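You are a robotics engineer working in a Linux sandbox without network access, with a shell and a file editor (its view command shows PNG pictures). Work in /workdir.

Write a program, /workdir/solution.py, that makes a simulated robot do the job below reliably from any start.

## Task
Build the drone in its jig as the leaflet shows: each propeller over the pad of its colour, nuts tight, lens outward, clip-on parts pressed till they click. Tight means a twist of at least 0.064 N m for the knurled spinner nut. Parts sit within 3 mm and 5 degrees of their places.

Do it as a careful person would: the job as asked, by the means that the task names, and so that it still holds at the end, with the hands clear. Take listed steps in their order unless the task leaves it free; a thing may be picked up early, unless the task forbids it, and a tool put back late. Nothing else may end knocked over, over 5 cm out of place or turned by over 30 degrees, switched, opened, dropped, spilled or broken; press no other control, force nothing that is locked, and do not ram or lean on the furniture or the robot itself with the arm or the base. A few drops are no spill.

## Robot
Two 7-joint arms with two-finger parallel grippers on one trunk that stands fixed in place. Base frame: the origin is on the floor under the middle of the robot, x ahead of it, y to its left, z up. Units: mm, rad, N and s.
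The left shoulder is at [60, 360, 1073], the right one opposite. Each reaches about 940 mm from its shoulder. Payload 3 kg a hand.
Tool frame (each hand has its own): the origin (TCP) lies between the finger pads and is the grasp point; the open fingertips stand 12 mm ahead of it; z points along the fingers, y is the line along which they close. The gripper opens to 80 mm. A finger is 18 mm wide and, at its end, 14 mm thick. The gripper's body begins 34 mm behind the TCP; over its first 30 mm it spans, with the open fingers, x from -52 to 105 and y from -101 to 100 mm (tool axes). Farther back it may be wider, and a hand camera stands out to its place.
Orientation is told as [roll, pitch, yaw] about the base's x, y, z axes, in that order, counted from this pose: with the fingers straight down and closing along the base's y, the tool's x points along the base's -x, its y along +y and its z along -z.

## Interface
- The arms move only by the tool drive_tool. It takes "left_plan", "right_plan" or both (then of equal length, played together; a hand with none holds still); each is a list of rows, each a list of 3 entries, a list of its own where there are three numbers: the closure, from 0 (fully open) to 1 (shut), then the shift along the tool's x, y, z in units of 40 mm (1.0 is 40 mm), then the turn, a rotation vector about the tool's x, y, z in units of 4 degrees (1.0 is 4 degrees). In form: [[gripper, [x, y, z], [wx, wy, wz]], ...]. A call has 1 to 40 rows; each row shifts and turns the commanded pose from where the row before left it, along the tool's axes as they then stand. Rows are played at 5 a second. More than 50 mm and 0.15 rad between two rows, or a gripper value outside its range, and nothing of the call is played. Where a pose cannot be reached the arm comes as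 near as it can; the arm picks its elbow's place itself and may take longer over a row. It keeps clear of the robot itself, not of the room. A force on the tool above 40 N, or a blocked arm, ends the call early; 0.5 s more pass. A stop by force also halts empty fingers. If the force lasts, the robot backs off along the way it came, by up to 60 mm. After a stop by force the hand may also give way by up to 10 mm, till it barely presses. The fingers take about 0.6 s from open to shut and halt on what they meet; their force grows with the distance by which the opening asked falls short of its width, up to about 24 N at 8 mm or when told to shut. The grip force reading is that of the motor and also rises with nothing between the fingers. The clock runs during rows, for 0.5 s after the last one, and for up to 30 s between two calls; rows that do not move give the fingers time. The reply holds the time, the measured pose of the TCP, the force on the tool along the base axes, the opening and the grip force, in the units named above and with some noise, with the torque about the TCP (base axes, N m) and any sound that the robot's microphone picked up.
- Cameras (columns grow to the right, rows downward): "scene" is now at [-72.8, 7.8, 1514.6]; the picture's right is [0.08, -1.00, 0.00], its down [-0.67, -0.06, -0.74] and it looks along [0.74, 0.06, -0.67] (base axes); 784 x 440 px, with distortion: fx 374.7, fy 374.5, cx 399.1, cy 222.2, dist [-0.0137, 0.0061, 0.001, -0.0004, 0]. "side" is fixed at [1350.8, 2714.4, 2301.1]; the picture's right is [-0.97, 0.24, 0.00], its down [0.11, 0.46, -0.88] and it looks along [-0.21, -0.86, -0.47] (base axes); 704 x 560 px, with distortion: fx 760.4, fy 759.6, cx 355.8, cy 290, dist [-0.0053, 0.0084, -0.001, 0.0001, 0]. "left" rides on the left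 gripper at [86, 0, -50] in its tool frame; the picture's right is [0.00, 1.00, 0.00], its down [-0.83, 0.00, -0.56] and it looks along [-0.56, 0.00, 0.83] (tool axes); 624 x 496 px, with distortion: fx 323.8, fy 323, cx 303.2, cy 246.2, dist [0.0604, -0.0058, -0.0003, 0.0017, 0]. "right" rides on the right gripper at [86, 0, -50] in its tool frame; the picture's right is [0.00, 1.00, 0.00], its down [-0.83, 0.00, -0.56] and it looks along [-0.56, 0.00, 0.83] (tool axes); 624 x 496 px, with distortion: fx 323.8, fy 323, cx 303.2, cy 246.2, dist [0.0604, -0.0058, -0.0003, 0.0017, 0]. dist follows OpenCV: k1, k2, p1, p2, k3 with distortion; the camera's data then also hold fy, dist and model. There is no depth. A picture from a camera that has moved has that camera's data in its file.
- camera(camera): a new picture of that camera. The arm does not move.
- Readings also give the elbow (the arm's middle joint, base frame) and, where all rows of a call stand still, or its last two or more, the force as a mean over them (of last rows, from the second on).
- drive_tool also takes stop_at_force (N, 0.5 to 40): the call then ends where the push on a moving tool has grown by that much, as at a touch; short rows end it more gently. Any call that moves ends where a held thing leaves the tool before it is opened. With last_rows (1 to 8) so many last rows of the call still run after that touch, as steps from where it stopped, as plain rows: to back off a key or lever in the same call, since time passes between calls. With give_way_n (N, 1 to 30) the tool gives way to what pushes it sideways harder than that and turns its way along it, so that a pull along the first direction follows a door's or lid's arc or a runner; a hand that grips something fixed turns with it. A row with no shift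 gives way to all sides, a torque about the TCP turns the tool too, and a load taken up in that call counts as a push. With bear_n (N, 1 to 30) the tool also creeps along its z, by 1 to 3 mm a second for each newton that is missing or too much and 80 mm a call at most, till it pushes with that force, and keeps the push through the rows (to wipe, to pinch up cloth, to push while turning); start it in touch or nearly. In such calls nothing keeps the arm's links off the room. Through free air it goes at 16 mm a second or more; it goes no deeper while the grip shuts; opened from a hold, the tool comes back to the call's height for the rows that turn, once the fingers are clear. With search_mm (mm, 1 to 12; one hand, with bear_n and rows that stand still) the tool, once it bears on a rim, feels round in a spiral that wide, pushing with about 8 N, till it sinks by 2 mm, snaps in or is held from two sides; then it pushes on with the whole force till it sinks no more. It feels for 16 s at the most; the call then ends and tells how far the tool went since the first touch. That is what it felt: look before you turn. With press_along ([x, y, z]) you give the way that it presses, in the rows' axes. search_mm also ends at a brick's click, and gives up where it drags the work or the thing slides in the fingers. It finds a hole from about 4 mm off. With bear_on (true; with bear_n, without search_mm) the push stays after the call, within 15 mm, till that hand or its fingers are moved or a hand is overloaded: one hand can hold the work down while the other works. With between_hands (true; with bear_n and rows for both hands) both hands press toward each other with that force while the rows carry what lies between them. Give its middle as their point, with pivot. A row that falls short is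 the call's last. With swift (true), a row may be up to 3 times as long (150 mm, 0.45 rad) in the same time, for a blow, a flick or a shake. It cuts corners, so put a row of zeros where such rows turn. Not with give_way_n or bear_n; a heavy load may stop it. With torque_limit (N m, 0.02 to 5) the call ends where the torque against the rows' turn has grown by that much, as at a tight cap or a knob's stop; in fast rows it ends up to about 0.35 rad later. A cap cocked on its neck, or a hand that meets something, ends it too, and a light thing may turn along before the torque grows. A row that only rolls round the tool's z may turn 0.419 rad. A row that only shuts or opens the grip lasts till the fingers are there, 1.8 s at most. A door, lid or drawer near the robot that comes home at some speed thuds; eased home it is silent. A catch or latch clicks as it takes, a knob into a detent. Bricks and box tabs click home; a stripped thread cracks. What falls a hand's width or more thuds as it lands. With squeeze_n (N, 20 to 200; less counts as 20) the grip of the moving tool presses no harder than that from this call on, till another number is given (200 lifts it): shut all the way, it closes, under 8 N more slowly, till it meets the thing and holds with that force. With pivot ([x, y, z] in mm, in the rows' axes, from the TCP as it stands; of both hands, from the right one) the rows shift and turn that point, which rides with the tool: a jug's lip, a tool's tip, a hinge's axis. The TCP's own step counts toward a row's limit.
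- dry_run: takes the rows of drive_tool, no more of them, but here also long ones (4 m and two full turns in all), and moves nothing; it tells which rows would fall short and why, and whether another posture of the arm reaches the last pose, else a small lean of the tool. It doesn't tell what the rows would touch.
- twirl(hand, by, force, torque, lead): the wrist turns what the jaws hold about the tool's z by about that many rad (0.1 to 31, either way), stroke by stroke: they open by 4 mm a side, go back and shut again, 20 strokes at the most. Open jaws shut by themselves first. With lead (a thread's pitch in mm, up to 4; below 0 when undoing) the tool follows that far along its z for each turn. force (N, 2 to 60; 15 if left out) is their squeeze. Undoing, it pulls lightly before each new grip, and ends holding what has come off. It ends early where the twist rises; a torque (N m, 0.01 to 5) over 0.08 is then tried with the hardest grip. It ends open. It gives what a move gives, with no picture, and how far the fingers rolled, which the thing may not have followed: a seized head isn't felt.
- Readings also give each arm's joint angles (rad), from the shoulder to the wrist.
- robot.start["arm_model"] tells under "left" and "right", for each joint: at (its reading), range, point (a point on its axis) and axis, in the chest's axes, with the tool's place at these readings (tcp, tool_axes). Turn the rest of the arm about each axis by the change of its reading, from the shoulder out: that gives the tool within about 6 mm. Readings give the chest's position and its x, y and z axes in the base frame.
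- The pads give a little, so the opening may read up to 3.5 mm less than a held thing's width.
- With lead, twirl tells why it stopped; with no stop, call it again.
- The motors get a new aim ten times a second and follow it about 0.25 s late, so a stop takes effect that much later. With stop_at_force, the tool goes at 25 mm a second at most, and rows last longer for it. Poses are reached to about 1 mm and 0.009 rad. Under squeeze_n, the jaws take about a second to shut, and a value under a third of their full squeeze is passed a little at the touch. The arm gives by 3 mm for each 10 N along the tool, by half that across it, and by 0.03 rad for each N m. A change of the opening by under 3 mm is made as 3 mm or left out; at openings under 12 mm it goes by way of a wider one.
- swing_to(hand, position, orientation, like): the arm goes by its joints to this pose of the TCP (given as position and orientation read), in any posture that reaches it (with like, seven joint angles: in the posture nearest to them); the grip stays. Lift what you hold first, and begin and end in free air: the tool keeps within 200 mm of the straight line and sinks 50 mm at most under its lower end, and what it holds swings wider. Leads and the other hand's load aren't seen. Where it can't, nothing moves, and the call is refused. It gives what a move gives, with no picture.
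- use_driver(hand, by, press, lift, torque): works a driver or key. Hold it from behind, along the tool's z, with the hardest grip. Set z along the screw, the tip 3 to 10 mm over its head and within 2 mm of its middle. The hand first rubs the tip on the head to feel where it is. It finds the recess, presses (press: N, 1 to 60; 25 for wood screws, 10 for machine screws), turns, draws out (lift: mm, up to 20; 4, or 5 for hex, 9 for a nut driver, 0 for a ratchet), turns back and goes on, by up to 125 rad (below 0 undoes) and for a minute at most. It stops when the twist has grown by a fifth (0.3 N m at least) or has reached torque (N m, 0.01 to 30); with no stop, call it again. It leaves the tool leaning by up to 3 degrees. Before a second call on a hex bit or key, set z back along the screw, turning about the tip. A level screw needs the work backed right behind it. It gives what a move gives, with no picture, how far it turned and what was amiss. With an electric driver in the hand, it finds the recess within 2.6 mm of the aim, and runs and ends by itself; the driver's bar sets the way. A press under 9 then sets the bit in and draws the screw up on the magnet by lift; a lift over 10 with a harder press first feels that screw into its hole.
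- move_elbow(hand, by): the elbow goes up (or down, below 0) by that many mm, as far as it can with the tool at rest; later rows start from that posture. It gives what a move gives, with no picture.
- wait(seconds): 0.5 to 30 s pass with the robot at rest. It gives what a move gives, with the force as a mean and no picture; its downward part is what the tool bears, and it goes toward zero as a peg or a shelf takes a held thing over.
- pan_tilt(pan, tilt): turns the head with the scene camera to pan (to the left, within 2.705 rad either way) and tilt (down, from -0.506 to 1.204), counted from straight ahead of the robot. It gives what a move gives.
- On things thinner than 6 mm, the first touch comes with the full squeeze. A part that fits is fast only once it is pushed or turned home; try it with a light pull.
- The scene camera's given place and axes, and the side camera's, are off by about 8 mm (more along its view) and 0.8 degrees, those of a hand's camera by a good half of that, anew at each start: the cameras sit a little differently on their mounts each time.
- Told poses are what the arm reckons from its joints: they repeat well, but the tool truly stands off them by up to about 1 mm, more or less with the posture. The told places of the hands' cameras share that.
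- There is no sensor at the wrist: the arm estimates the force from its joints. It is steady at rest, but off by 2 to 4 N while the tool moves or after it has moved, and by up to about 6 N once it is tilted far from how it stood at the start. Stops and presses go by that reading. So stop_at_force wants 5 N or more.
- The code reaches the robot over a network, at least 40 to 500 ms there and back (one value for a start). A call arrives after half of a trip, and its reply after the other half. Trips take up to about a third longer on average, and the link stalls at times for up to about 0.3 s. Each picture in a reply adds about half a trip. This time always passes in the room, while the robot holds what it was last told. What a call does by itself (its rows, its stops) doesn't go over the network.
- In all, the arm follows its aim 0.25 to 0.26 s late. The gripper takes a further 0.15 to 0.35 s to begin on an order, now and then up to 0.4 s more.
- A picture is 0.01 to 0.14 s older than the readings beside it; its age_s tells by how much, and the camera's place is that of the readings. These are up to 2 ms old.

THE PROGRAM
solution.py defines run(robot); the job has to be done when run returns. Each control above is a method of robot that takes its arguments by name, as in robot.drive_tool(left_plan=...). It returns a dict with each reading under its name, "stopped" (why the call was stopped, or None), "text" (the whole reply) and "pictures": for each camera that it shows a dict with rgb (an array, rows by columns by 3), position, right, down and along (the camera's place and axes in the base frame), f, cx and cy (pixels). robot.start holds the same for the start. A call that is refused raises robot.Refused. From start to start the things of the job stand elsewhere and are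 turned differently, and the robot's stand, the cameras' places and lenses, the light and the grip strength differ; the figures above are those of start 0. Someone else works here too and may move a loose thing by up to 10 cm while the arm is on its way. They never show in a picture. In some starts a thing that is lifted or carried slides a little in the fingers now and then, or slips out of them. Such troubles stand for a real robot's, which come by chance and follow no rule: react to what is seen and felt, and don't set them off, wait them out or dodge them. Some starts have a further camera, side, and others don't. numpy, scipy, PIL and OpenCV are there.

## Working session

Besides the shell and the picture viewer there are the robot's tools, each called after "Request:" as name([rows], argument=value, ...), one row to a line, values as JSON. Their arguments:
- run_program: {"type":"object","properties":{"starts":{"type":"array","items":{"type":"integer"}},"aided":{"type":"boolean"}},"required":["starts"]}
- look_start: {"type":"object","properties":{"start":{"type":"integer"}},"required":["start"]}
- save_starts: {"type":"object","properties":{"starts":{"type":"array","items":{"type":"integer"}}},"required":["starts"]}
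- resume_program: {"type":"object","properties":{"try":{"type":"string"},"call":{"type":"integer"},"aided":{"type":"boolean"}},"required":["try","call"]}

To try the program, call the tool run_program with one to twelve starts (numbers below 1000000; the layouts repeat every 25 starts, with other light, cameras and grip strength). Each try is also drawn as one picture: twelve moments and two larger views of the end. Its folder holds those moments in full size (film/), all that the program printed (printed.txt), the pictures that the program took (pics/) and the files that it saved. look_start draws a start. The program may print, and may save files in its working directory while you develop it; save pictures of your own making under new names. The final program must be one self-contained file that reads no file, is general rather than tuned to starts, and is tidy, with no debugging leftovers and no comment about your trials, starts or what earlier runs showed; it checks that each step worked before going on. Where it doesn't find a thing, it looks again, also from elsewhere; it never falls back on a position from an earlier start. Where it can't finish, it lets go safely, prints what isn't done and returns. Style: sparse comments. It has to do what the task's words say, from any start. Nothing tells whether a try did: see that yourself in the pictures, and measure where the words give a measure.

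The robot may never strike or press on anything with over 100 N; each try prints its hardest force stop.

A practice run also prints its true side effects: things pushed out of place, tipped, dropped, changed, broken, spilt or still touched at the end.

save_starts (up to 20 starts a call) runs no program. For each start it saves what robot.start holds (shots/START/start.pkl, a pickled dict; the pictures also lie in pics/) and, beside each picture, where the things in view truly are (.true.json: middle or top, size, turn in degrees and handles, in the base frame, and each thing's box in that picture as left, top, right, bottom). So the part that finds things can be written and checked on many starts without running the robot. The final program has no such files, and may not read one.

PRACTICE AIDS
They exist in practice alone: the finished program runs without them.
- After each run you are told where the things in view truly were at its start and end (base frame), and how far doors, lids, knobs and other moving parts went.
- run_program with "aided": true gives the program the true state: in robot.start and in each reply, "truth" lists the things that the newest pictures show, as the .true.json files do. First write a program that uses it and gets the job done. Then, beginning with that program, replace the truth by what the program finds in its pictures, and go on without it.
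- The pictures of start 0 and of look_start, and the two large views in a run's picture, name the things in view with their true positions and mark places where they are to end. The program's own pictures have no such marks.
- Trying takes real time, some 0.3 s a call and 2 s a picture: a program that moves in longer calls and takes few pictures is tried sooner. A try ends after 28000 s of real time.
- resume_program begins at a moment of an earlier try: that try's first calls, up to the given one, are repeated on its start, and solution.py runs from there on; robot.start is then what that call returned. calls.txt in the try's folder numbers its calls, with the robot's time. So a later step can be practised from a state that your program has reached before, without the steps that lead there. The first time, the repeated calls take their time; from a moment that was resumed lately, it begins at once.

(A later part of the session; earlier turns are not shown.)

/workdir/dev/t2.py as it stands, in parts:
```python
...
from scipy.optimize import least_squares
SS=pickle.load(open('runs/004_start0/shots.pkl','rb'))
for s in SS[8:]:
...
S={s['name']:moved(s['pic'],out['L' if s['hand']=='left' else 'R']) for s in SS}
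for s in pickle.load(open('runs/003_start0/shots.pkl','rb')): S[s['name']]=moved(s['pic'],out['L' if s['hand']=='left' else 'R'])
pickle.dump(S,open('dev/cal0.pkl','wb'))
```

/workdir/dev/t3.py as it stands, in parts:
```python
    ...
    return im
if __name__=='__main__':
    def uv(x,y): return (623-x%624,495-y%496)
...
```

View /workdir/v/a.png

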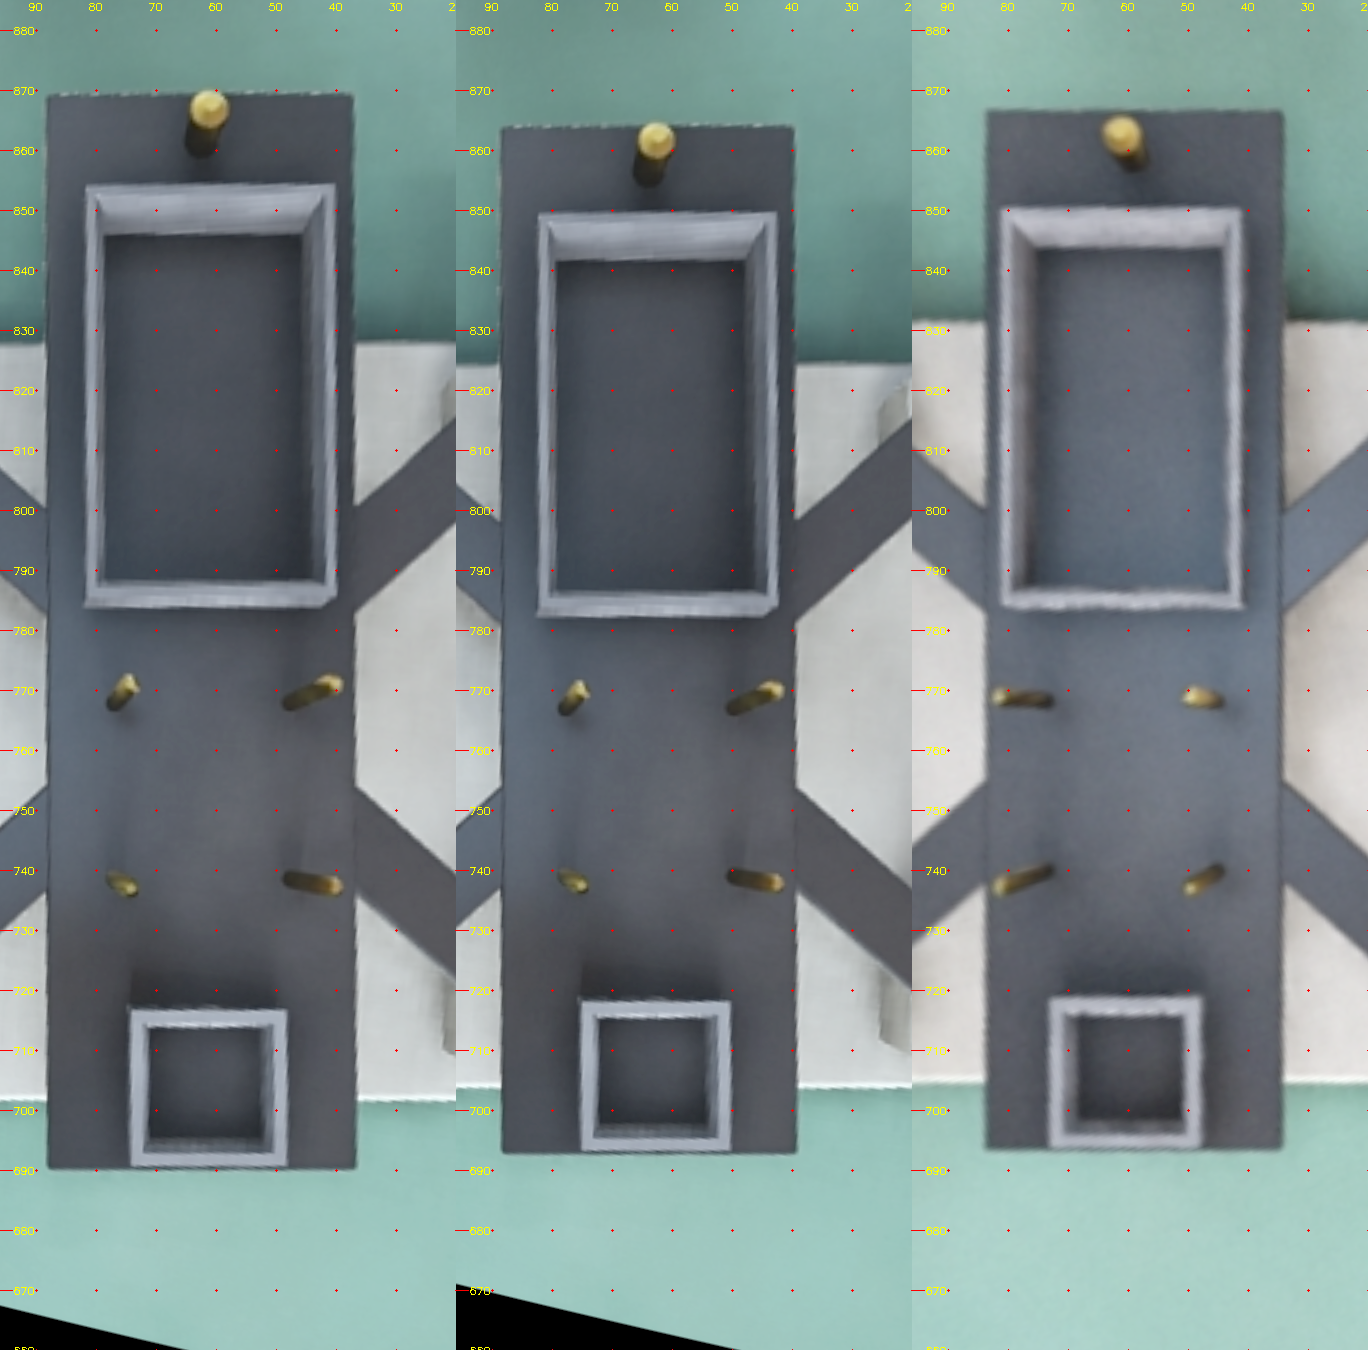

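```bash
cd /workdir; mkdir -p src; cat > src/a_head.py <<'EOF'
"""Builds the drone in its jig as the leaflet shows.

Things are found by fitting their known shapes to the hand cameras' pictures. The far half of the
jig is out of reach of an upright hand, so parts are taken and set with the hand leaning outward.
Units: mm, N, s, and degrees unless a name says otherwise.
"""
import cv2
import numpy as np
from scipy.spatial.transform import Rotation

X, Y, Z = np.eye(3)


# ---------------------------------------------------------------- poses (4 x 4 matrices)

def rigid(position=(0, 0, 0), axes=np.eye(3)):
    pose = np.eye(4)
    pose[:3, :3], pose[:3, 3] = axes, position
    return pose


def shift(x=0.0, y=0.0, z=0.0):
    return rigid((x, y, z))


def turn(x=0.0, y=0.0, z=0.0):
    return rigid(axes=Rotation.from_rotvec([x, y, z], degrees=True).as_matrix())


def nudge(six):
    return shift(*six[:3]) @ turn(*six[3:])


def inv(pose):
    return rigid(-pose[:3, :3].T @ pose[:3, 3], pose[:3, :3].T)


def apply(pose, points):
    return np.asarray(points) @ pose[:3, :3].T + pose[:3, 3]


def unit(v):
    return v / np.maximum(np.linalg.norm(v, axis=-1, keepdims=True), 1e-9)


def wrap(angle, period=360.0):
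    return (angle + period / 2) % period - period / 2


def yaw_of(pose):
    return np.degrees(np.arctan2(pose[1, 0] - pose[0, 1], pose[0, 0] + pose[1, 1]))


def tilt_of(pose):
    return np.degrees(np.arccos(np.clip(pose[2, 2], -1, 1)))


def turn_between(a, b):
    return Rotation.from_matrix(a[:3, :3].T @ b[:3, :3]).as_rotvec(degrees=True)


def distance(a, b):
    return np.linalg.norm(a[:3, 3] - b[:3, 3])


# ---------------------------------------------------------------- shapes

def prism(colour, foot, z0, z1, top=None, pose=np.eye(4)):
    """A convex solid between two outlines."""
    rings = [np.c_[ring, np.full(len(ring), z)] for ring, z in ((foot, z0), (foot if top is None else top, z1))]
    return colour, apply(pose, rings[0]), apply(pose, rings[1])


def rectangle(x0, x1, y0, y1):
    return np.array([[x0, y0], [x1, y0], [x1, y1], [x0, y1]], float)


def box(colour, length, width, z0, z1, at=(0, 0), pose=np.eye(4)):
    return prism(colour, rectangle(-length / 2, length / 2, -width / 2, width / 2) + at, z0, z1, pose=pose)


def rod(colour, radius, z0, z1, at=(0, 0), tip=None, pose=np.eye(4)):
    angles = np.linspace(0, 2 * np.pi, 20 if radius > 4 else 12, endpoint=False)
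    circle = np.c_[np.cos(angles), np.sin(angles)]
    return prism(colour, radius * circle + at, z0, z1, (tip or radius) * circle + at, pose)


class Shape:
    """Convex solids, with points along their edges and on their faces."""

    def __init__(self, solids, spacing=1.5):
        self.colours = np.array([solid[0] for solid in solids])
        self.corners = np.vstack([np.vstack(solid[1:]) for solid in solids])
        normals, offsets, edges, spots, self.solids = [], [], [], [], []
        first = 0
        for index, (_, foot, top) in enumerate(solids):
            n, base = len(foot), len(normals)
            middle = (foot.mean(0) + top.mean(0)) / 2
            faces = [np.array([foot[i], foot[(i + 1) % n], top[(i + 1) % n], top[i]]) for i in range(n)]
            for face in faces + [foot, top]:
                centre = face.mean(0)
                area = np.cross(face - centre, np.roll(face, -1, 0) - centre).sum(0)
                normal = unit(area) * np.sign(area @ (centre - middle))
                inner = (face + centre) / 2
                spots += [(*p, len(normals), index, np.linalg.norm(area) / len(inner)) for p in inner]
                normals.append(normal)
                offsets.append(normal @ centre)
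            for i in range(n):
                j = (i + 1) % n
                edges += [(first + i, first + j, base + i, base + n, index),
                          (first + n + i, first + n + j, base + i, base + n + 1, index),
                          (first + j, first + n + j, base + i, base + j, index)]
            radius = np.linalg.norm(np.vstack([foot, top]) - middle, axis=1).max()
            self.solids.append((slice(base, len(normals)), middle, radius))
            first += 2 * n
        self.normals, self.offsets, self.spots = np.array(normals), np.array(offsets), np.array(spots)
        edges = np.array(edges)
        length = np.linalg.norm(self.corners[edges[:, 1]] - self.corners[edges[:, 0]], axis=1)
        counts = np.maximum(np.round(length / spacing), length > 0.5).astype(int)
        self.edges = np.repeat(edges, counts, axis=0)
        self.along = np.concatenate([(np.arange(n) + 0.5) / max(n, 1) for n in counts])[:, None]
        start, end = self.corners[self.edges[:, 0]], self.corners[self.edges[:, 1]]
        self.points, self.tangents = start + self.along * (end - start), unit(end - start)

    def cast(self, eye, rays):
        """Distance along each ray to the first solid, and that solid's colour."""
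        depth, colour = np.full(len(rays), np.inf), np.full(len(rays), "", dtype=self.colours.dtype)
        gaps = self.offsets - self.normals @ eye
        for (faces, middle, radius), own in zip(self.solids, self.colours):
            to = middle - eye
            near = np.flatnonzero(to @ to - (rays @ to) ** 2 < radius ** 2)
            if len(near):
                slope = rays[near] @ self.normals[faces].T
                t = gaps[faces] / np.where(abs(slope) < 1e-9, 1e-9, slope)
                enter = np.where(slope < 0, t, 0).max(1)
                hit = (enter < np.where(slope >= 0, t, np.inf).min(1)) & (enter < depth[near])
                depth[near[hit]], colour[near[hit]] = enter[hit], own
        return depth, colour

    def outline(self, eye, others=()):
        """Indices of the edge points that show from eye; others are (shape, pose in this shape's axes)."""
        front = self.normals @ eye > self.offsets
        a, b = self.edges[:, 2], self.edges[:, 3]
        rim = front[a] != front[b]
        crease = front[a] & front[b] & ((self.normals[a] * self.normals[b]).sum(1) < 0.6)
        index = np.flatnonzero(rim | crease)
        sight = self.points[index] - eye
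        outward = unit(np.cross(sight, self.tangents[index]))
        outward *= np.sign(((self.normals[a] + self.normals[b])[index] * outward).sum(1))[:, None]
        rays, own = unit(sight + 0.4 * outward * rim[index, None]), np.linalg.norm(sight, axis=1)
        depth, colour = self.cast(eye, rays)
        seam = rim[index] & (colour == self.colours[self.edges[index, 4]]) & (depth < own + 2)
        return index[(np.minimum(depth, cast_all(others, eye, rays)) > own - 1.2) & ~seam]


def cast_all(bodies, eye, rays):
    depth = np.full(len(rays), np.inf)
    for shape, pose in bodies:
        depth = np.minimum(depth, shape.cast(apply(inv(pose), eye), rays @ pose[:3, :3])[0])
    return depth
EOF
cat > src/c_vision.py <<'EOF'


# ---------------------------------------------------------------- pictures

TOLD_CAMERA = rigid((86, 0, -50), np.array([[0, -0.8274, -0.5617], [1, 0, 0], [0, -0.5617, 0.8274]]))


class View:
    """A hand camera's picture, with the tool's pose and the opening it was taken at."""

    def __init__(self, picture, opening):
        axes = Rotation.from_matrix(np.array([picture[k] for k in ("right", "down", "along")]).T).as_matrix()
        self.tool = rigid(picture["position"], axes) @ inv(TOLD_CAMERA)
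        self.opening = opening
        self.focal = np.array([picture["f"], picture.get("fy", picture["f"])])
        self.centre = np.array([picture["cx"], picture["cy"]])
        self.dist = np.array(picture.get("dist", np.zeros(5)), float)
        self.rgb = np.ascontiguousarray(picture["rgb"][:, :, :3])
        self.size = np.array(self.rgb.shape[1::-1])
        self.smooth = cv2.GaussianBlur(self.rgb.astype(np.float32), (0, 0), 0.6)

    def project(self, points):
        xy = points[..., :2] / np.maximum(points[..., 2:], 1.0)
        xy = np.clip(xy, -1.6, 1.6)
        x, y = xy[..., 0], xy[..., 1]
        k1, k2, p1, p2, k3 = self.dist
        r2 = x * x + y * y
        radial = 1 + r2 * (k1 + r2 * (k2 + r2 * k3))
        bent = np.stack([x * radial + 2 * p1 * x * y + p2 * (r2 + 2 * x * x),
                         y * radial + p1 * (r2 + 2 * y * y) + 2 * p2 * x * y], -1)
        return bent * self.focal + self.centre

    def shows(self, pixels, margin=3):
        return ((pixels > margin) & (pixels < self.size - 1 - margin)).all(-1)

    def sample(self, image, pixels):
        pixels = pixels.astype(np.float32)
        return cv2.remap(image, pixels[..., 0], pixels[..., 1], cv2.INTER_LINEAR, borderMode=cv2.BORDER_REPLICATE)


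class Match:
    """The picture's edges next to a shape's outline; pose is the shape's in the camera's axes."""

    def __init__(self, view, shape, pose, others, reach):
        self.view = view
        index = shape.outline(inv(pose)[:3, 3], [(s, inv(pose) @ p) for s, p in others])
        pixels = view.project(apply(pose, shape.points[index]))
        inside = view.shows(pixels, reach + 2)
        self.index, pixels = index[inside], pixels[inside]
        self.points = shape.points[self.index]
        tangent = unit(view.project(apply(pose, self.points + 0.1 * shape.tangents[self.index])) - pixels)
        self.normal = tangent[:, ::-1] * [-1, 1]
        self.found, self.weight = pixels, np.zeros(len(pixels))
        if len(pixels) == 0:
            return
        steps = np.arange(-reach - 1, reach + 1.01, 0.5)
        line = pixels[:, None] + steps[None, :, None] * self.normal[:, None]
        profile = sum(view.sample(view.smooth, line + s * tangent[:, None]) for s in (-1.2, 0, 1.2)) / 3
        slope = np.linalg.norm(profile[:, 2:] - profile[:, :-2], axis=2)
        low, mid, high = slope[:, :-2], slope[:, 1:-1], slope[:, 2:]
        steps = steps[2:-2]
        merit = np.sqrt(mid) * ((mid >= low) & (mid > high)) * np.exp(-0.7 * (steps / reach) ** 2)
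        rows, best = np.arange(len(pixels)), merit.argmax(1)
        low, mid, high = low[rows, best], mid[rows, best], high[rows, best]
        fine = np.clip(0.25 * (high - low) / np.maximum(2 * mid - low - high, 1e-3), -0.25, 0.25)
        self.found = pixels + (steps[best] + fine)[:, None] * self.normal
        self.weight = np.clip((mid - 4) / 14, 0, 1) * (merit[rows, best] > 0)

    def errors(self, pose):
        return ((self.view.project(apply(pose, self.points)) - self.found) * self.normal).sum(1)


def refine(scene, spread, reaches=(6, 4, 2.5, 2)):
    """Fits the numbers of scene(numbers) -> [(view, shape, pose in the camera, others)], each from 0 with
    the given prior spread. Returns them and the share of the outline that lies on the pictures' edges."""
    spread = np.asarray(spread, float)
    numbers = np.zeros(len(spread))
    for reach in reaches:
        matches = [Match(*sight, reach) for sight in scene(numbers)]
        weight = np.concatenate([m.weight for m in matches])
        if len(weight) < 12:
            return numbers, 0.0

        def errors(values):
            return np.concatenate([m.errors(sight[2]) for m, sight in zip(matches, scene(values))])

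        error = errors(numbers)
        slopes = np.array([(errors(numbers + 0.01 * e) - error) / 0.01 for e in np.eye(len(spread))]).T
        step = np.zeros(len(spread))
        for scale in np.geomspace(reach / 2, reach / 5, 6):
            w = 0.25 * weight / (1 + ((error + slopes @ step) / scale) ** 2) ** 2
            step = -np.linalg.solve((slopes.T * w) @ slopes + np.diag(spread ** -2),
                                    (slopes.T * w) @ error + numbers / spread ** 2)
        numbers = numbers + step
    return numbers, float(np.mean((abs(errors(numbers)) < 1.0) * (weight > 0.15)))
EOF
cat > dev/dims.py <<'EOF'
# offline: fit the shapes' measures to many views
import sys,pickle
exec(open('src/a_head.py').read()); exec(open('src/c_vision.py').read())
def load(*runs):
    V={}
    for r in runs:
        for s in pickle.load(open(f'runs/{r}/shots.pkl','rb')):
            v=View(s['pic'],s['last'][s['hand']+'_grip_width']); v.hand=s['hand']; v.name=s['name']; V[s['name']]=v
    return V
def draw(v,items,sc=2,crop=None):
    im=cv2.resize(v.rgb[:,:,::-1],None,fx=sc,fy=sc,interpolation=cv2.INTER_CUBIC)
    for shape,pose,others in items:
        m=Match(v,shape,pose,others,2); e=m.errors(pose); px=v.project(apply(pose,m.points))
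        for p,ee,w in zip(px,e,m.weight):
            cv2.circle(im,tuple(np.round(((p+.5)*sc-.5)*8).astype(int).tolist()),7,(0,255,0) if abs(ee)<.7 and w>.15 else (0,0,255),-1,cv2.LINE_AA,3)
    if crop is not None:
        c=np.clip(np.round(crop[0]).astype(int),crop[1],v.size-crop[1]); r=crop[1]
        im=im[(c[1]-r)*sc:(c[1]+r)*sc,(c[0]-r)*sc:(c[0]+r)*sc]
    return im
def tile(ims,cols):
    ims=list(ims)
    while len(ims)%cols: ims.append(np.zeros_like(ims[0]))
    return np.vstack([np.hstack(ims[i:i+cols]) for i in range(0,len(ims),cols)])
def corners(solids): return np.vstack([np.vstack(s[1:]) for s in solids])
def solve(P,S,sights,reaches,verbose=True):
    """P params, S spreads; sights(P)->[(view,key,solids_fn,pose,others)]"""
    keys=[k for k in S]; P0=dict(P); sp=np.array([S[k] for k in keys],float)
    for reach in reaches:
        L=sights(P); shapes={}
        for v,key,fn,pose,oth in L:
            if key not in shapes: shapes[key]=Shape(fn(P))
        M=[Match(v,shapes[key],pose,oth(),reach) for v,key,fn,pose,oth in L]
        def err(Q):
            C={};out=[]
            for m,(v,key,fn,pose,oth) in zip(M,sights(Q)):
                if key not in C: C[key]=corners(fn(Q))
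                sh=shapes[key];e=sh.edges[m.index];a=sh.along[m.index]
                m.points=C[key][e[:,0]]*(1-a)+C[key][e[:,1]]*a
                out.append(m.errors(pose))
            return np.concatenate(out)
        e=err(P);wt=np.concatenate([m.weight for m in M])
        J=np.array([(err({**P,k:P[k]+.01})-e)/.01 for k in keys]).T
        x=np.array([P[k]-P0[k] for k in keys]);st=0*x
        for sc in np.geomspace(reach/2,reach/5,6):
            w=.25*wt/(1+((e+J@st)/sc)**2)**2
            H=(J.T*w)@J+np.diag(sp**-2); st=-np.linalg.solve(H,(J.T*w)@e+x/sp**2)
        for k,d in zip(keys,st):P[k]+=d
        r=e+J@st
    sd=np.sqrt(np.diag(np.linalg.inv(H)))
    if verbose:
        print('n',len(r),'inl',np.mean((abs(r)<1)*(wt>.15)).round(3),'med',np.median(abs(r[wt>.5])).round(3))
        print(', '.join(f'{k}={P[k]:.2f}({s:.2f})' for k,s in zip(keys,sd)))
    return P
def six(P,n): return [P.get(f'{n}{i}',0.) for i in range(6)]
EOF
cat > dev/fit_frame.py <<'EOF'
exec(open('dev/dims.py').read())
V=load('003_start0','004_start0')
def fingers(P,w):
    out=[]
    for s in (1,-1):
        m=np.diag([1,s,1,1.])@shift(y=w/2)
        out+=[prism('pad',rectangle(-P['fx'],P['fx'],P['fi'],P['ft']),P['fz0'],12,pose=m),
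              prism('white',rectangle(-P['fx'],P['fx'],P['ft'],P['fo']),P['fz0'],12,pose=m),
              prism('white',rectangle(-P['fx2'],P['fx2'],P['fa'],P['fb']),P['fz1'],P['fz0'],rectangle(-P['fx3'],P['fx3'],P['fc'],P['fd']),pose=m)]
    return out
def walls(L,W,t,h,x):
    return [box('grey',t,W,0,h,(x+s*(L-t)/2,0)) for s in (1,-1)]+[box('grey',L,t,0,h,(x,s*(W-t)/2)) for s in (1,-1)]
def frame(P):
    out=[prism('black',rectangle(P['x0'],P['x1'],-P['hw'],P['hw']),-P['th'],0)]
    for sx in (1,-1):
        for sy in (1,-1):
            at=np.array([sx*P['px'],sy*P['py']]);L=np.hypot(*at)
            out+=[box('black',L,P['aw'],P['az0'],P['az1'],(L/2,0),turn(z=np.degrees(np.arctan2(at[1],at[0])))),
                  rod('teal' if sx*sy>0 else 'orange',P['pr'],P['pz0'],P['pz1'],at),rod('steel',P['sr'],P['pz1'],P['sz'],at),rod('steel',P['sr'],P['sz'],P['sz2'],at,P['sr2']),
                  rod('brass',P['qr'],0,P['qz'],(P['qx']+sx*P['qs'],sy*P['qs']))]
    return out+walls(P['tl'],P['tw'],P['tt'],P['thh'],P['tx'])+walls(P['cl'],P['cw'],P['ct'],P['ch'],P['cx'])+[rod('brass',P['ar'],0,P['ah'],(P['ax'],0))]
P=dict(F0=770,F1=61.5,F2=784,F5=0,x0=-82,x1=103,hw=26,th=4,px=84,py=94,aw=14,az0=-4,az1=0,pr=16,pz0=-4,pz1=0,sr=2.5,sz=32,sz2=34,sr2=1.5,qr=1.5,qz=17,qx=-16,qs=15.25,tl=70,tw=41,tt=3.5,thh=6,tx=50,cl=26,cw=26,ct=3,ch=6,cx=-66,ar=3,ah=7,ax=93,
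  fx=9,fi=0,ft=10,fz0=-6,fo=15,fx2=10,fa=20.5,fb=30,fz1=-24,fx3=9,fc=11.5,fd=17)
for n,x in (('left',[2,-2.85,3.9,.09,.07,.07]),('right',[4.8,1.85,1.9,.5,-.5,-.4])):
    for i in range(6): P[f'{n}{i}']=x[i]
fr=[f'L{i}' for i in range(10)]+['jig0','jig1','leaf4','leaf0','R8','R9','R1','R0','R5']
fi=['L8','L9','g2','R6','R7','f075','f1']
def cam(P,v): return TOLD_CAMERA@nudge(six(P,v.hand))
FS={}
def fshape(w):
    if w not in FS: FS[w]=Shape(fingers(P,w)+[box('white',20,200,-60,-30)])
    return FS[w]
for n in fr:
    for i in range(6): P[f'{n}_{i}']=0.
def sights(P,F=True,G=True):
    out=[]
    for n in fr*F:
        v=V[n];c=cam(P,v)
        out.append((v,'frame',frame,inv(v.tool@nudge(six(P,n+'_'))@c)@nudge(six(P,'F')),lambda v=v,c=c:[(fshape(v.opening),inv(c))]))
    for n in fi*G:
        v=V[n];out.append((v,v.opening,lambda P,w=v.opening:fingers(P,w),inv(cam(P,v)),lambda:[]))
    return out
if __name__=='__main__':
    M={f'{n}{i}':(5 if i<3 else .6) for n in ('left','right') for i in range(6)}
    Fp=dict(F0=5,F1=5,F2=5,F5=2)
    D={k:2 for k in P if k[0] not in 'FLRj' and not k.startswith(('le','ri'))}
    solve(P,{**M,**Fp},lambda P:sights(P,G=False),(10,8,6,4,3))
    solve(P,{**M,**Fp,**{k:2 for k in D if k[0]!='f'}},lambda P:sights(P,G=False),(5,4,3,3,2,2))
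    pickle.dump(P,open('dev/P_frame.pkl','wb'))
    sh=Shape(frame(P));L=sights(P)
    ims=[]
    for n in ('L3','L9','R8','jig0'):
        v=V[n];s=L[fr.index(n)];ims.append(draw(v,[(sh,s[3],s[4]()),(Shape(fingers(P,v.opening)),inv(cam(P,v)),[])]))
    cv2.imwrite('v/a.png',cv2.resize(tile(ims,2),None,fx=.8,fy=.8,interpolation=cv2.INTER_AREA))
EOF
time python3 dev/fit_frame.py
```

```text
n 40159 inl 0.559 med 0.738
left0=2.11(0.09), left1=-2.65(0.10), left2=6.28(0.09), left3=0.16(0.03), left4=0.07(0.03), left5=0.13(0.02), right0=7.54(0.14), right1=0.37(0.25), right2=3.64(0.13), right3=0.05(0.06), right4=-0.82(0.03), right5=-0.46(0.02), F0=769.68(0.03), F1=61.04(0.02), F2=782.24(0.09), F5=0.08(0.02)
n 42118 inl 0.762 med 0.311
left0=2.25(0.07), left1=-2.72(0.08), left2=4.73(0.11), left3=0.14(0.02), left4=0.03(0.02), left5=0.26(0.02), right0=8.33(0.17), right1=1.78(0.29), right2=2.17(0.12), right3=0.40(0.07), right4=-1.01(0.04), right5=-0.40(0.02), F0=769.48(0.02), F1=61.06(0.02), F2=782.14(0.11), F5=-0.03(0.02), x0=-81.44(0.08), x1=105.19(0.12), hw=26.73(0.04), th=2.86(0.20), px=84.59(0.05), py=94.62(0.05), aw=13.72(0.05), az0=-4.00(0.14), az1=-0.44(0.12), pr=17.37(0.03), pz0=-5.23(0.15), pz1=0.28(0.11), sr=2.40(0.03), sz=33.07(0.27), sz2=36.26(0.16), sr2=1.45(0.07), qr=1.45(0.04), qz=18.82(0.36), qx=-15.92(0.06), qs=15.19(0.04), tl=67.86(0.10), tw=40.98(0.07), tt=1.71(0.05), thh=8.25(0.11), tx=49.85(0.06), cl=26.00(0.10), cw=26.03(0.10), ct=2.24(0.07), ch=5.51(0.14), cx=-65.72(0.06), ar=2.98(0.10), ah=7.73(0.31), ax=96.63(0.20)
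real	0m5.859s
user	0m7.045s
sys	0m0.376s
```

View /workdir/v/a.png

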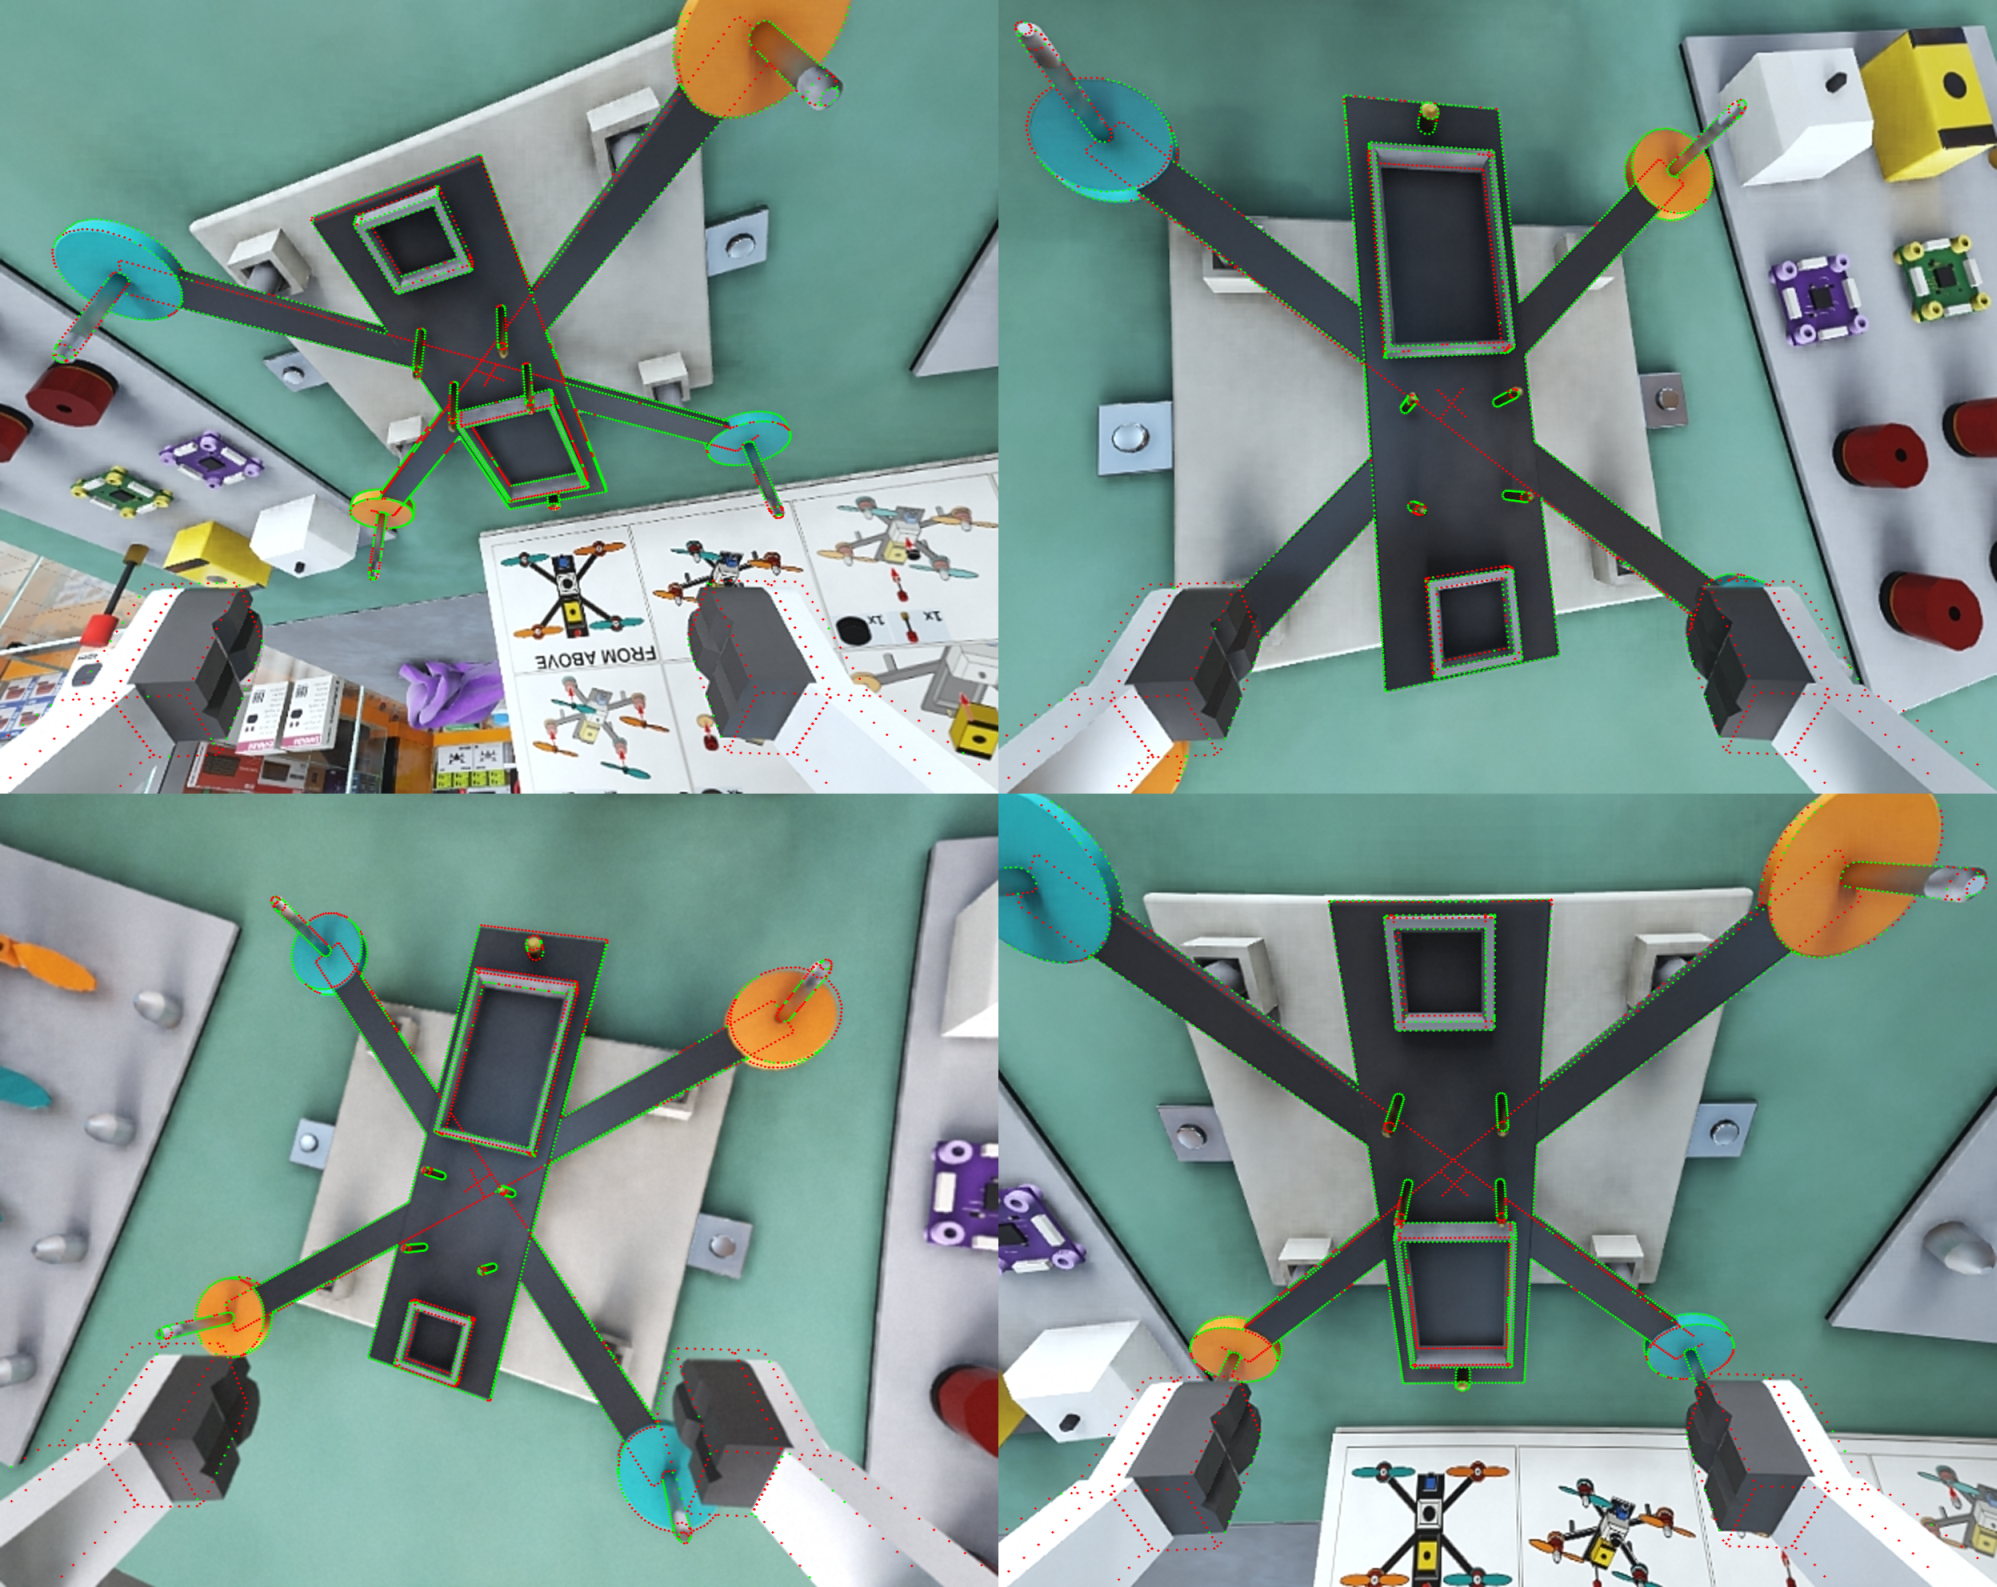

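```bash
cd /workdir; python3 - <<'EOF'
s=open('dev/fit_frame.py').read()
s=s.replace("box('black',L,P['aw'],P['az0'],P['az1'],(L/2,0),","box('black',L-16.5-32,P['aw'],P['az0'],P['az1'],((L-16.5+32)/2,0),")
s=s.replace("def cam(P,v): return TOLD_CAMERA@nudge(six(P,v.hand))","""for h in ('left','right'):
    for k in 'fxykg': P[h+k]=0.
def cam(P,v):
    h=v.hand; v.focal=np.array([323.8+P[h+'f'],323.0+P[h+'f']+P[h+'g']]); v.centre=np.array([303.2+P[h+'x'],246.2+P[h+'y']]); v.dist[0]=.0604+P[h+'k']/100
    return TOLD_CAMERA@nudge(six(P,v.hand))""")
open('dev/fit_frame.py','w').write(s[:s.index("if __name__")])
EOF
cat > dev/t4.py <<'EOF'
exec(open('dev/fit_frame.py').read())
P.update(pickle.load(open('dev/P_frame.pkl','rb')))
M={f'{n}{i}':(5 if i<3 else .6) for n in ('left','right') for i in range(6)}
Fp=dict(F0=5,F1=5,F2=5,F5=2)
D={k:2 for k in P if k[0] not in 'FLRjf' and not k.startswith(('le','ri'))}
I={h+k:3 for h in ('left','right') for k in 'fxykg'}
PV={f'{n}_{i}':(.5 if i<3 else .1) for n in fr for i in range(6)}
g=lambda P:sights(P,G=False)
Q=solve(dict(P),{**M,**Fp,**D,**I},g,(5,4,3,3,2,2))
pickle.dump(Q,open('dev/P_frame2.pkl','wb'))
R=solve(dict(Q),{**M,**Fp,**D,**I,**PV},g,(3,2),False)
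print({k:round(R[k],2) for k in {**M,**Fp,**D,**I}})
for n in fr: print(n,np.round(six(R,n+'_'),2))
pickle.dump(R,open('dev/P_frame3.pkl','wb'))
EOF
time python3 dev/t4.py | sed 's/np.float64//g'
```

```text
n 40270 inl 0.813 med 0.299
left0=2.20(0.07), left1=-2.82(0.09), left2=4.08(0.30), left3=0.19(0.04), left4=-0.05(0.03), left5=0.26(0.02), right0=7.16(0.45), right1=1.15(0.41), right2=-1.94(0.83), right3=0.64(0.08), right4=-0.94(0.03), right5=-0.37(0.02), F0=769.48(0.02), F1=61.05(0.02), F2=781.99(0.11), F5=-0.03(0.02), x0=-81.65(0.09), x1=105.53(0.12), hw=26.83(0.04), th=2.66(0.21), px=84.78(0.05), py=94.82(0.05), aw=13.76(0.05), az0=-3.84(0.14), az1=-0.34(0.12), pr=17.41(0.03), pz0=-5.11(0.15), pz1=0.35(0.11), sr=2.39(0.03), sz=33.21(0.27), sz2=36.46(0.16), sr2=1.44(0.07), qr=1.46(0.04), qz=21.63(0.27), qx=-15.94(0.06), qs=15.23(0.04), tl=67.93(0.11), tw=41.07(0.08), tt=1.70(0.05), thh=8.47(0.11), tx=49.96(0.06), cl=26.05(0.10), cw=26.08(0.11), ct=2.23(0.07), ch=5.68(0.14), cx=-65.87(0.07), ar=3.00(0.10), ah=7.82(0.30), ax=96.94(0.19), leftf=0.42(0.35), leftx=-0.58(0.17), lefty=-0.43(0.30), leftk=0.16(0.25), leftg=-0.05(0.14), rightf=3.28(1.14), rightx=-1.69(0.72), righty=-2.42(0.68), rightk=1.57(0.23), rightg=-0.08(0.34)
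{'left0': (2.67), 'left1': (-2.39), 'left2': (3.9), 'left3': (0.16), 'left4': (-0.13), 'left5': (0.36), 'right0': (5.88), 'right1': (2.18), 'right2': (-0.64), 'right3': (0.5), 'right4': (-0.55), 'right5': (-0.3), 'F0': (769.4), 'F1': (61.34), 'F2': (782.9), 'F5': (-0.15), 'x0': (-81.48), 'x1': (105.3), 'hw': (26.75), 'th': (2.75), 'px': (84.63), 'py': (94.6), 'aw': (13.71), 'az0': (-3.96), 'az1': (-0.39), 'pr': (17.37), 'pz0': (-5.14), 'pz1': (0.31), 'sr': (2.39), 'sz': (33.15), 'sz2': (36.38), 'sr2': (1.46), 'qr': (1.46), 'qz': (21.76), 'qx': (-15.91), 'qs': (15.19), 'tl': (67.83), 'tw': (40.96), 'tt': (1.68), 'thh': (8.45), 'tx': (49.85), 'cl': (26.06), 'cw': (26.02), 'ct': (2.2), 'ch': (5.59), 'cx': (-65.72), 'ar': (3.02), 'ah': (7.88), 'ax': (96.67), 'leftf': (0.3), 'leftx': (-0.34), 'lefty': (-0.13), 'leftk': (-0.05), 'leftg': (-0.13), 'rightf': (1.82), 'rightx': (0.15), 'righty': (-0.38), 'rightk': (0.02), 'rightg': (-0.24)}
L0 [-0.26  0.39  0.25 -0.06 -0.02 -0.01]
L1 [-0.12  0.27 -0.12  0.01 -0.04 -0.01]
L2 [-0.45  0.15  0.02  0.02 -0.03 -0.01]
L3 [-0.05 -0.05 -0.06 -0.01 -0.01  0.02]
L4 [ 0.04 -0.03 -0.17 -0.02 -0.01  0.01]
L5 [ 0.05 -0.12  0.08 -0.01  0.03 -0.  ]
L6 [-0.   -0.03  0.21  0.01  0.02 -0.01]
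L7 [-0.19 -0.03  0.22  0.02  0.01  0.  ]
L8 [ 0.01 -0.18  0.26  0.01  0.02  0.02]
L9 [ 0.32 -0.24  0.    0.01  0.07  0.01]
jig0 [ 0.04  0.21 -0.38 -0.03 -0.04  0.01]
jig1 [ 0.25  0.16 -0.09 -0.01 -0.   -0.01]
leaf4 [ 0.4  -0.52 -0.1   0.04  0.03  0.01]
leaf0 [-0.04  0.02 -0.12 -0.01 -0.02 -0.01]
R8 [ 0.35  0.31 -0.01 -0.05  0.05  0.  ]
R9 [-0.07  0.37 -0.27 -0.02 -0.   -0.01]
R1 [-0.08  0.12 -0.1  -0.02 -0.    0.01]
R0 [-0.08 -0.76  0.24  0.09 -0.05  0.01]
R5 [-0.13 -0.06  0.15 -0.01 -0.   -0.01]
real	0m7.189s
user	0m8.489s
sys	0m0.490s
```

```bash
cd /workdir; cat > dev/t4.py <<'EOF'
exec(open('dev/fit_frame.py').read())
P.update(pickle.load(open('dev/P_frame3.pkl','rb')))
for h in ('left','right'):
    for k in 'fxykg': P[h+k]=0.
M={f'{n}{i}':(5 if i<3 else .6) for n in ('left','right') for i in range(6)}
Fp=dict(F0=5,F1=5,F2=5,F3=1,F4=1,F5=2)
P['F3']=P['F4']=0.
D={k:2 for k in P if k[0] not in 'FLRjf' and not k.startswith(('le','ri'))}
for n in fr:
    for i in range(6): P[f'{n}_{i}']=0.
PV={f'{n}_{i}':(.3 if i<3 else .03) for n in fr for i in range(6)}
g=lambda P:sights(P,G=False)
R=solve(dict(P),{**M,**Fp,**D,**PV},g,(4,3,3,2,2),False)
print({k:round(float(R[k]),2) for k in {**M,**Fp,**D}})
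R.update(fx=8.5,fi=0,ft=9,fz0=-6,fo=14)
R=solve(R,{k:2 for k in P if k[0]=='f'},lambda P:sights(P,F=False),(10,8,6,4,3,2))
pickle.dump(R,open('dev/P_frame4.pkl','wb'));P=R
sh=Shape(frame(P));L=sights(P);ims=[]
for n,pt in (('L9',(85,95,10)),('L3',(-85,95,10)),('L3',(-85,-95,10)),('R8',(85,-95,10)),('L9',(-16,0,0)),('L3',(-66,0,0)),('leaf4',(90,0,0)),('L3',(0,0,5))):
    v=V[n];s=L[fr.index(n)];ims.append(draw(v,[(sh,s[3],s[4]())],4,(v.project(apply(s[3],np.array(pt,float))),55)))
for n,y in (('g2',45),('L9',-45),('R7',45),('f1',0)):
    v=V[n];c=inv(cam(P,v));ims.append(draw(v,[(Shape(fingers(P,v.opening)),c,[])],4,(v.project(apply(c,np.array([0,y,0.]))),55)))
cv2.imwrite('v/a.png',tile(ims,4))
EOF
time python3 dev/t4.py
```

```text
{'left0': 2.74, 'left1': -2.33, 'left2': 3.95, 'left3': 0.16, 'left4': -0.09, 'left5': 0.31, 'right0': 6.07, 'right1': 2.34, 'right2': 0.71, 'right3': 0.49, 'right4': -0.61, 'right5': -0.33, 'F0': 769.34, 'F1': 61.3, 'F2': 783.0, 'F3': -0.05, 'F4': 0.09, 'F5': -0.1, 'x0': -81.44, 'x1': 105.31, 'hw': 26.75, 'th': 2.75, 'px': 84.61, 'py': 94.58, 'aw': 13.71, 'az0': -4.01, 'az1': -0.44, 'pr': 17.37, 'pz0': -5.16, 'pz1': 0.27, 'sr': 2.39, 'sz': 33.17, 'sz2': 36.3, 'sr2': 1.46, 'qr': 1.46, 'qz': 21.7, 'qx': -15.93, 'qs': 15.19, 'tl': 67.85, 'tw': 40.96, 'tt': 1.68, 'thh': 8.42, 'tx': 49.85, 'cl': 26.04, 'cw': 26.02, 'ct': 2.19, 'ch': 5.48, 'cx': -65.71, 'ar': 3.0, 'ah': 7.86, 'ax': 96.69}
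n 1962 inl 0.352 med 0.657
fx=7.25(0.16), fi=-0.84(0.09), ft=10.06(0.13), fz0=-5.46(0.07), fo=14.82(0.13), fx2=9.78(0.54), fa=20.38(0.96), fb=28.48(1.09), fz1=-25.13(1.50), fx3=9.23(0.21), fc=7.92(0.10), fd=15.06(0.35)
real	0m7.789s
user	0m9.022s
sys	0m0.518s
```

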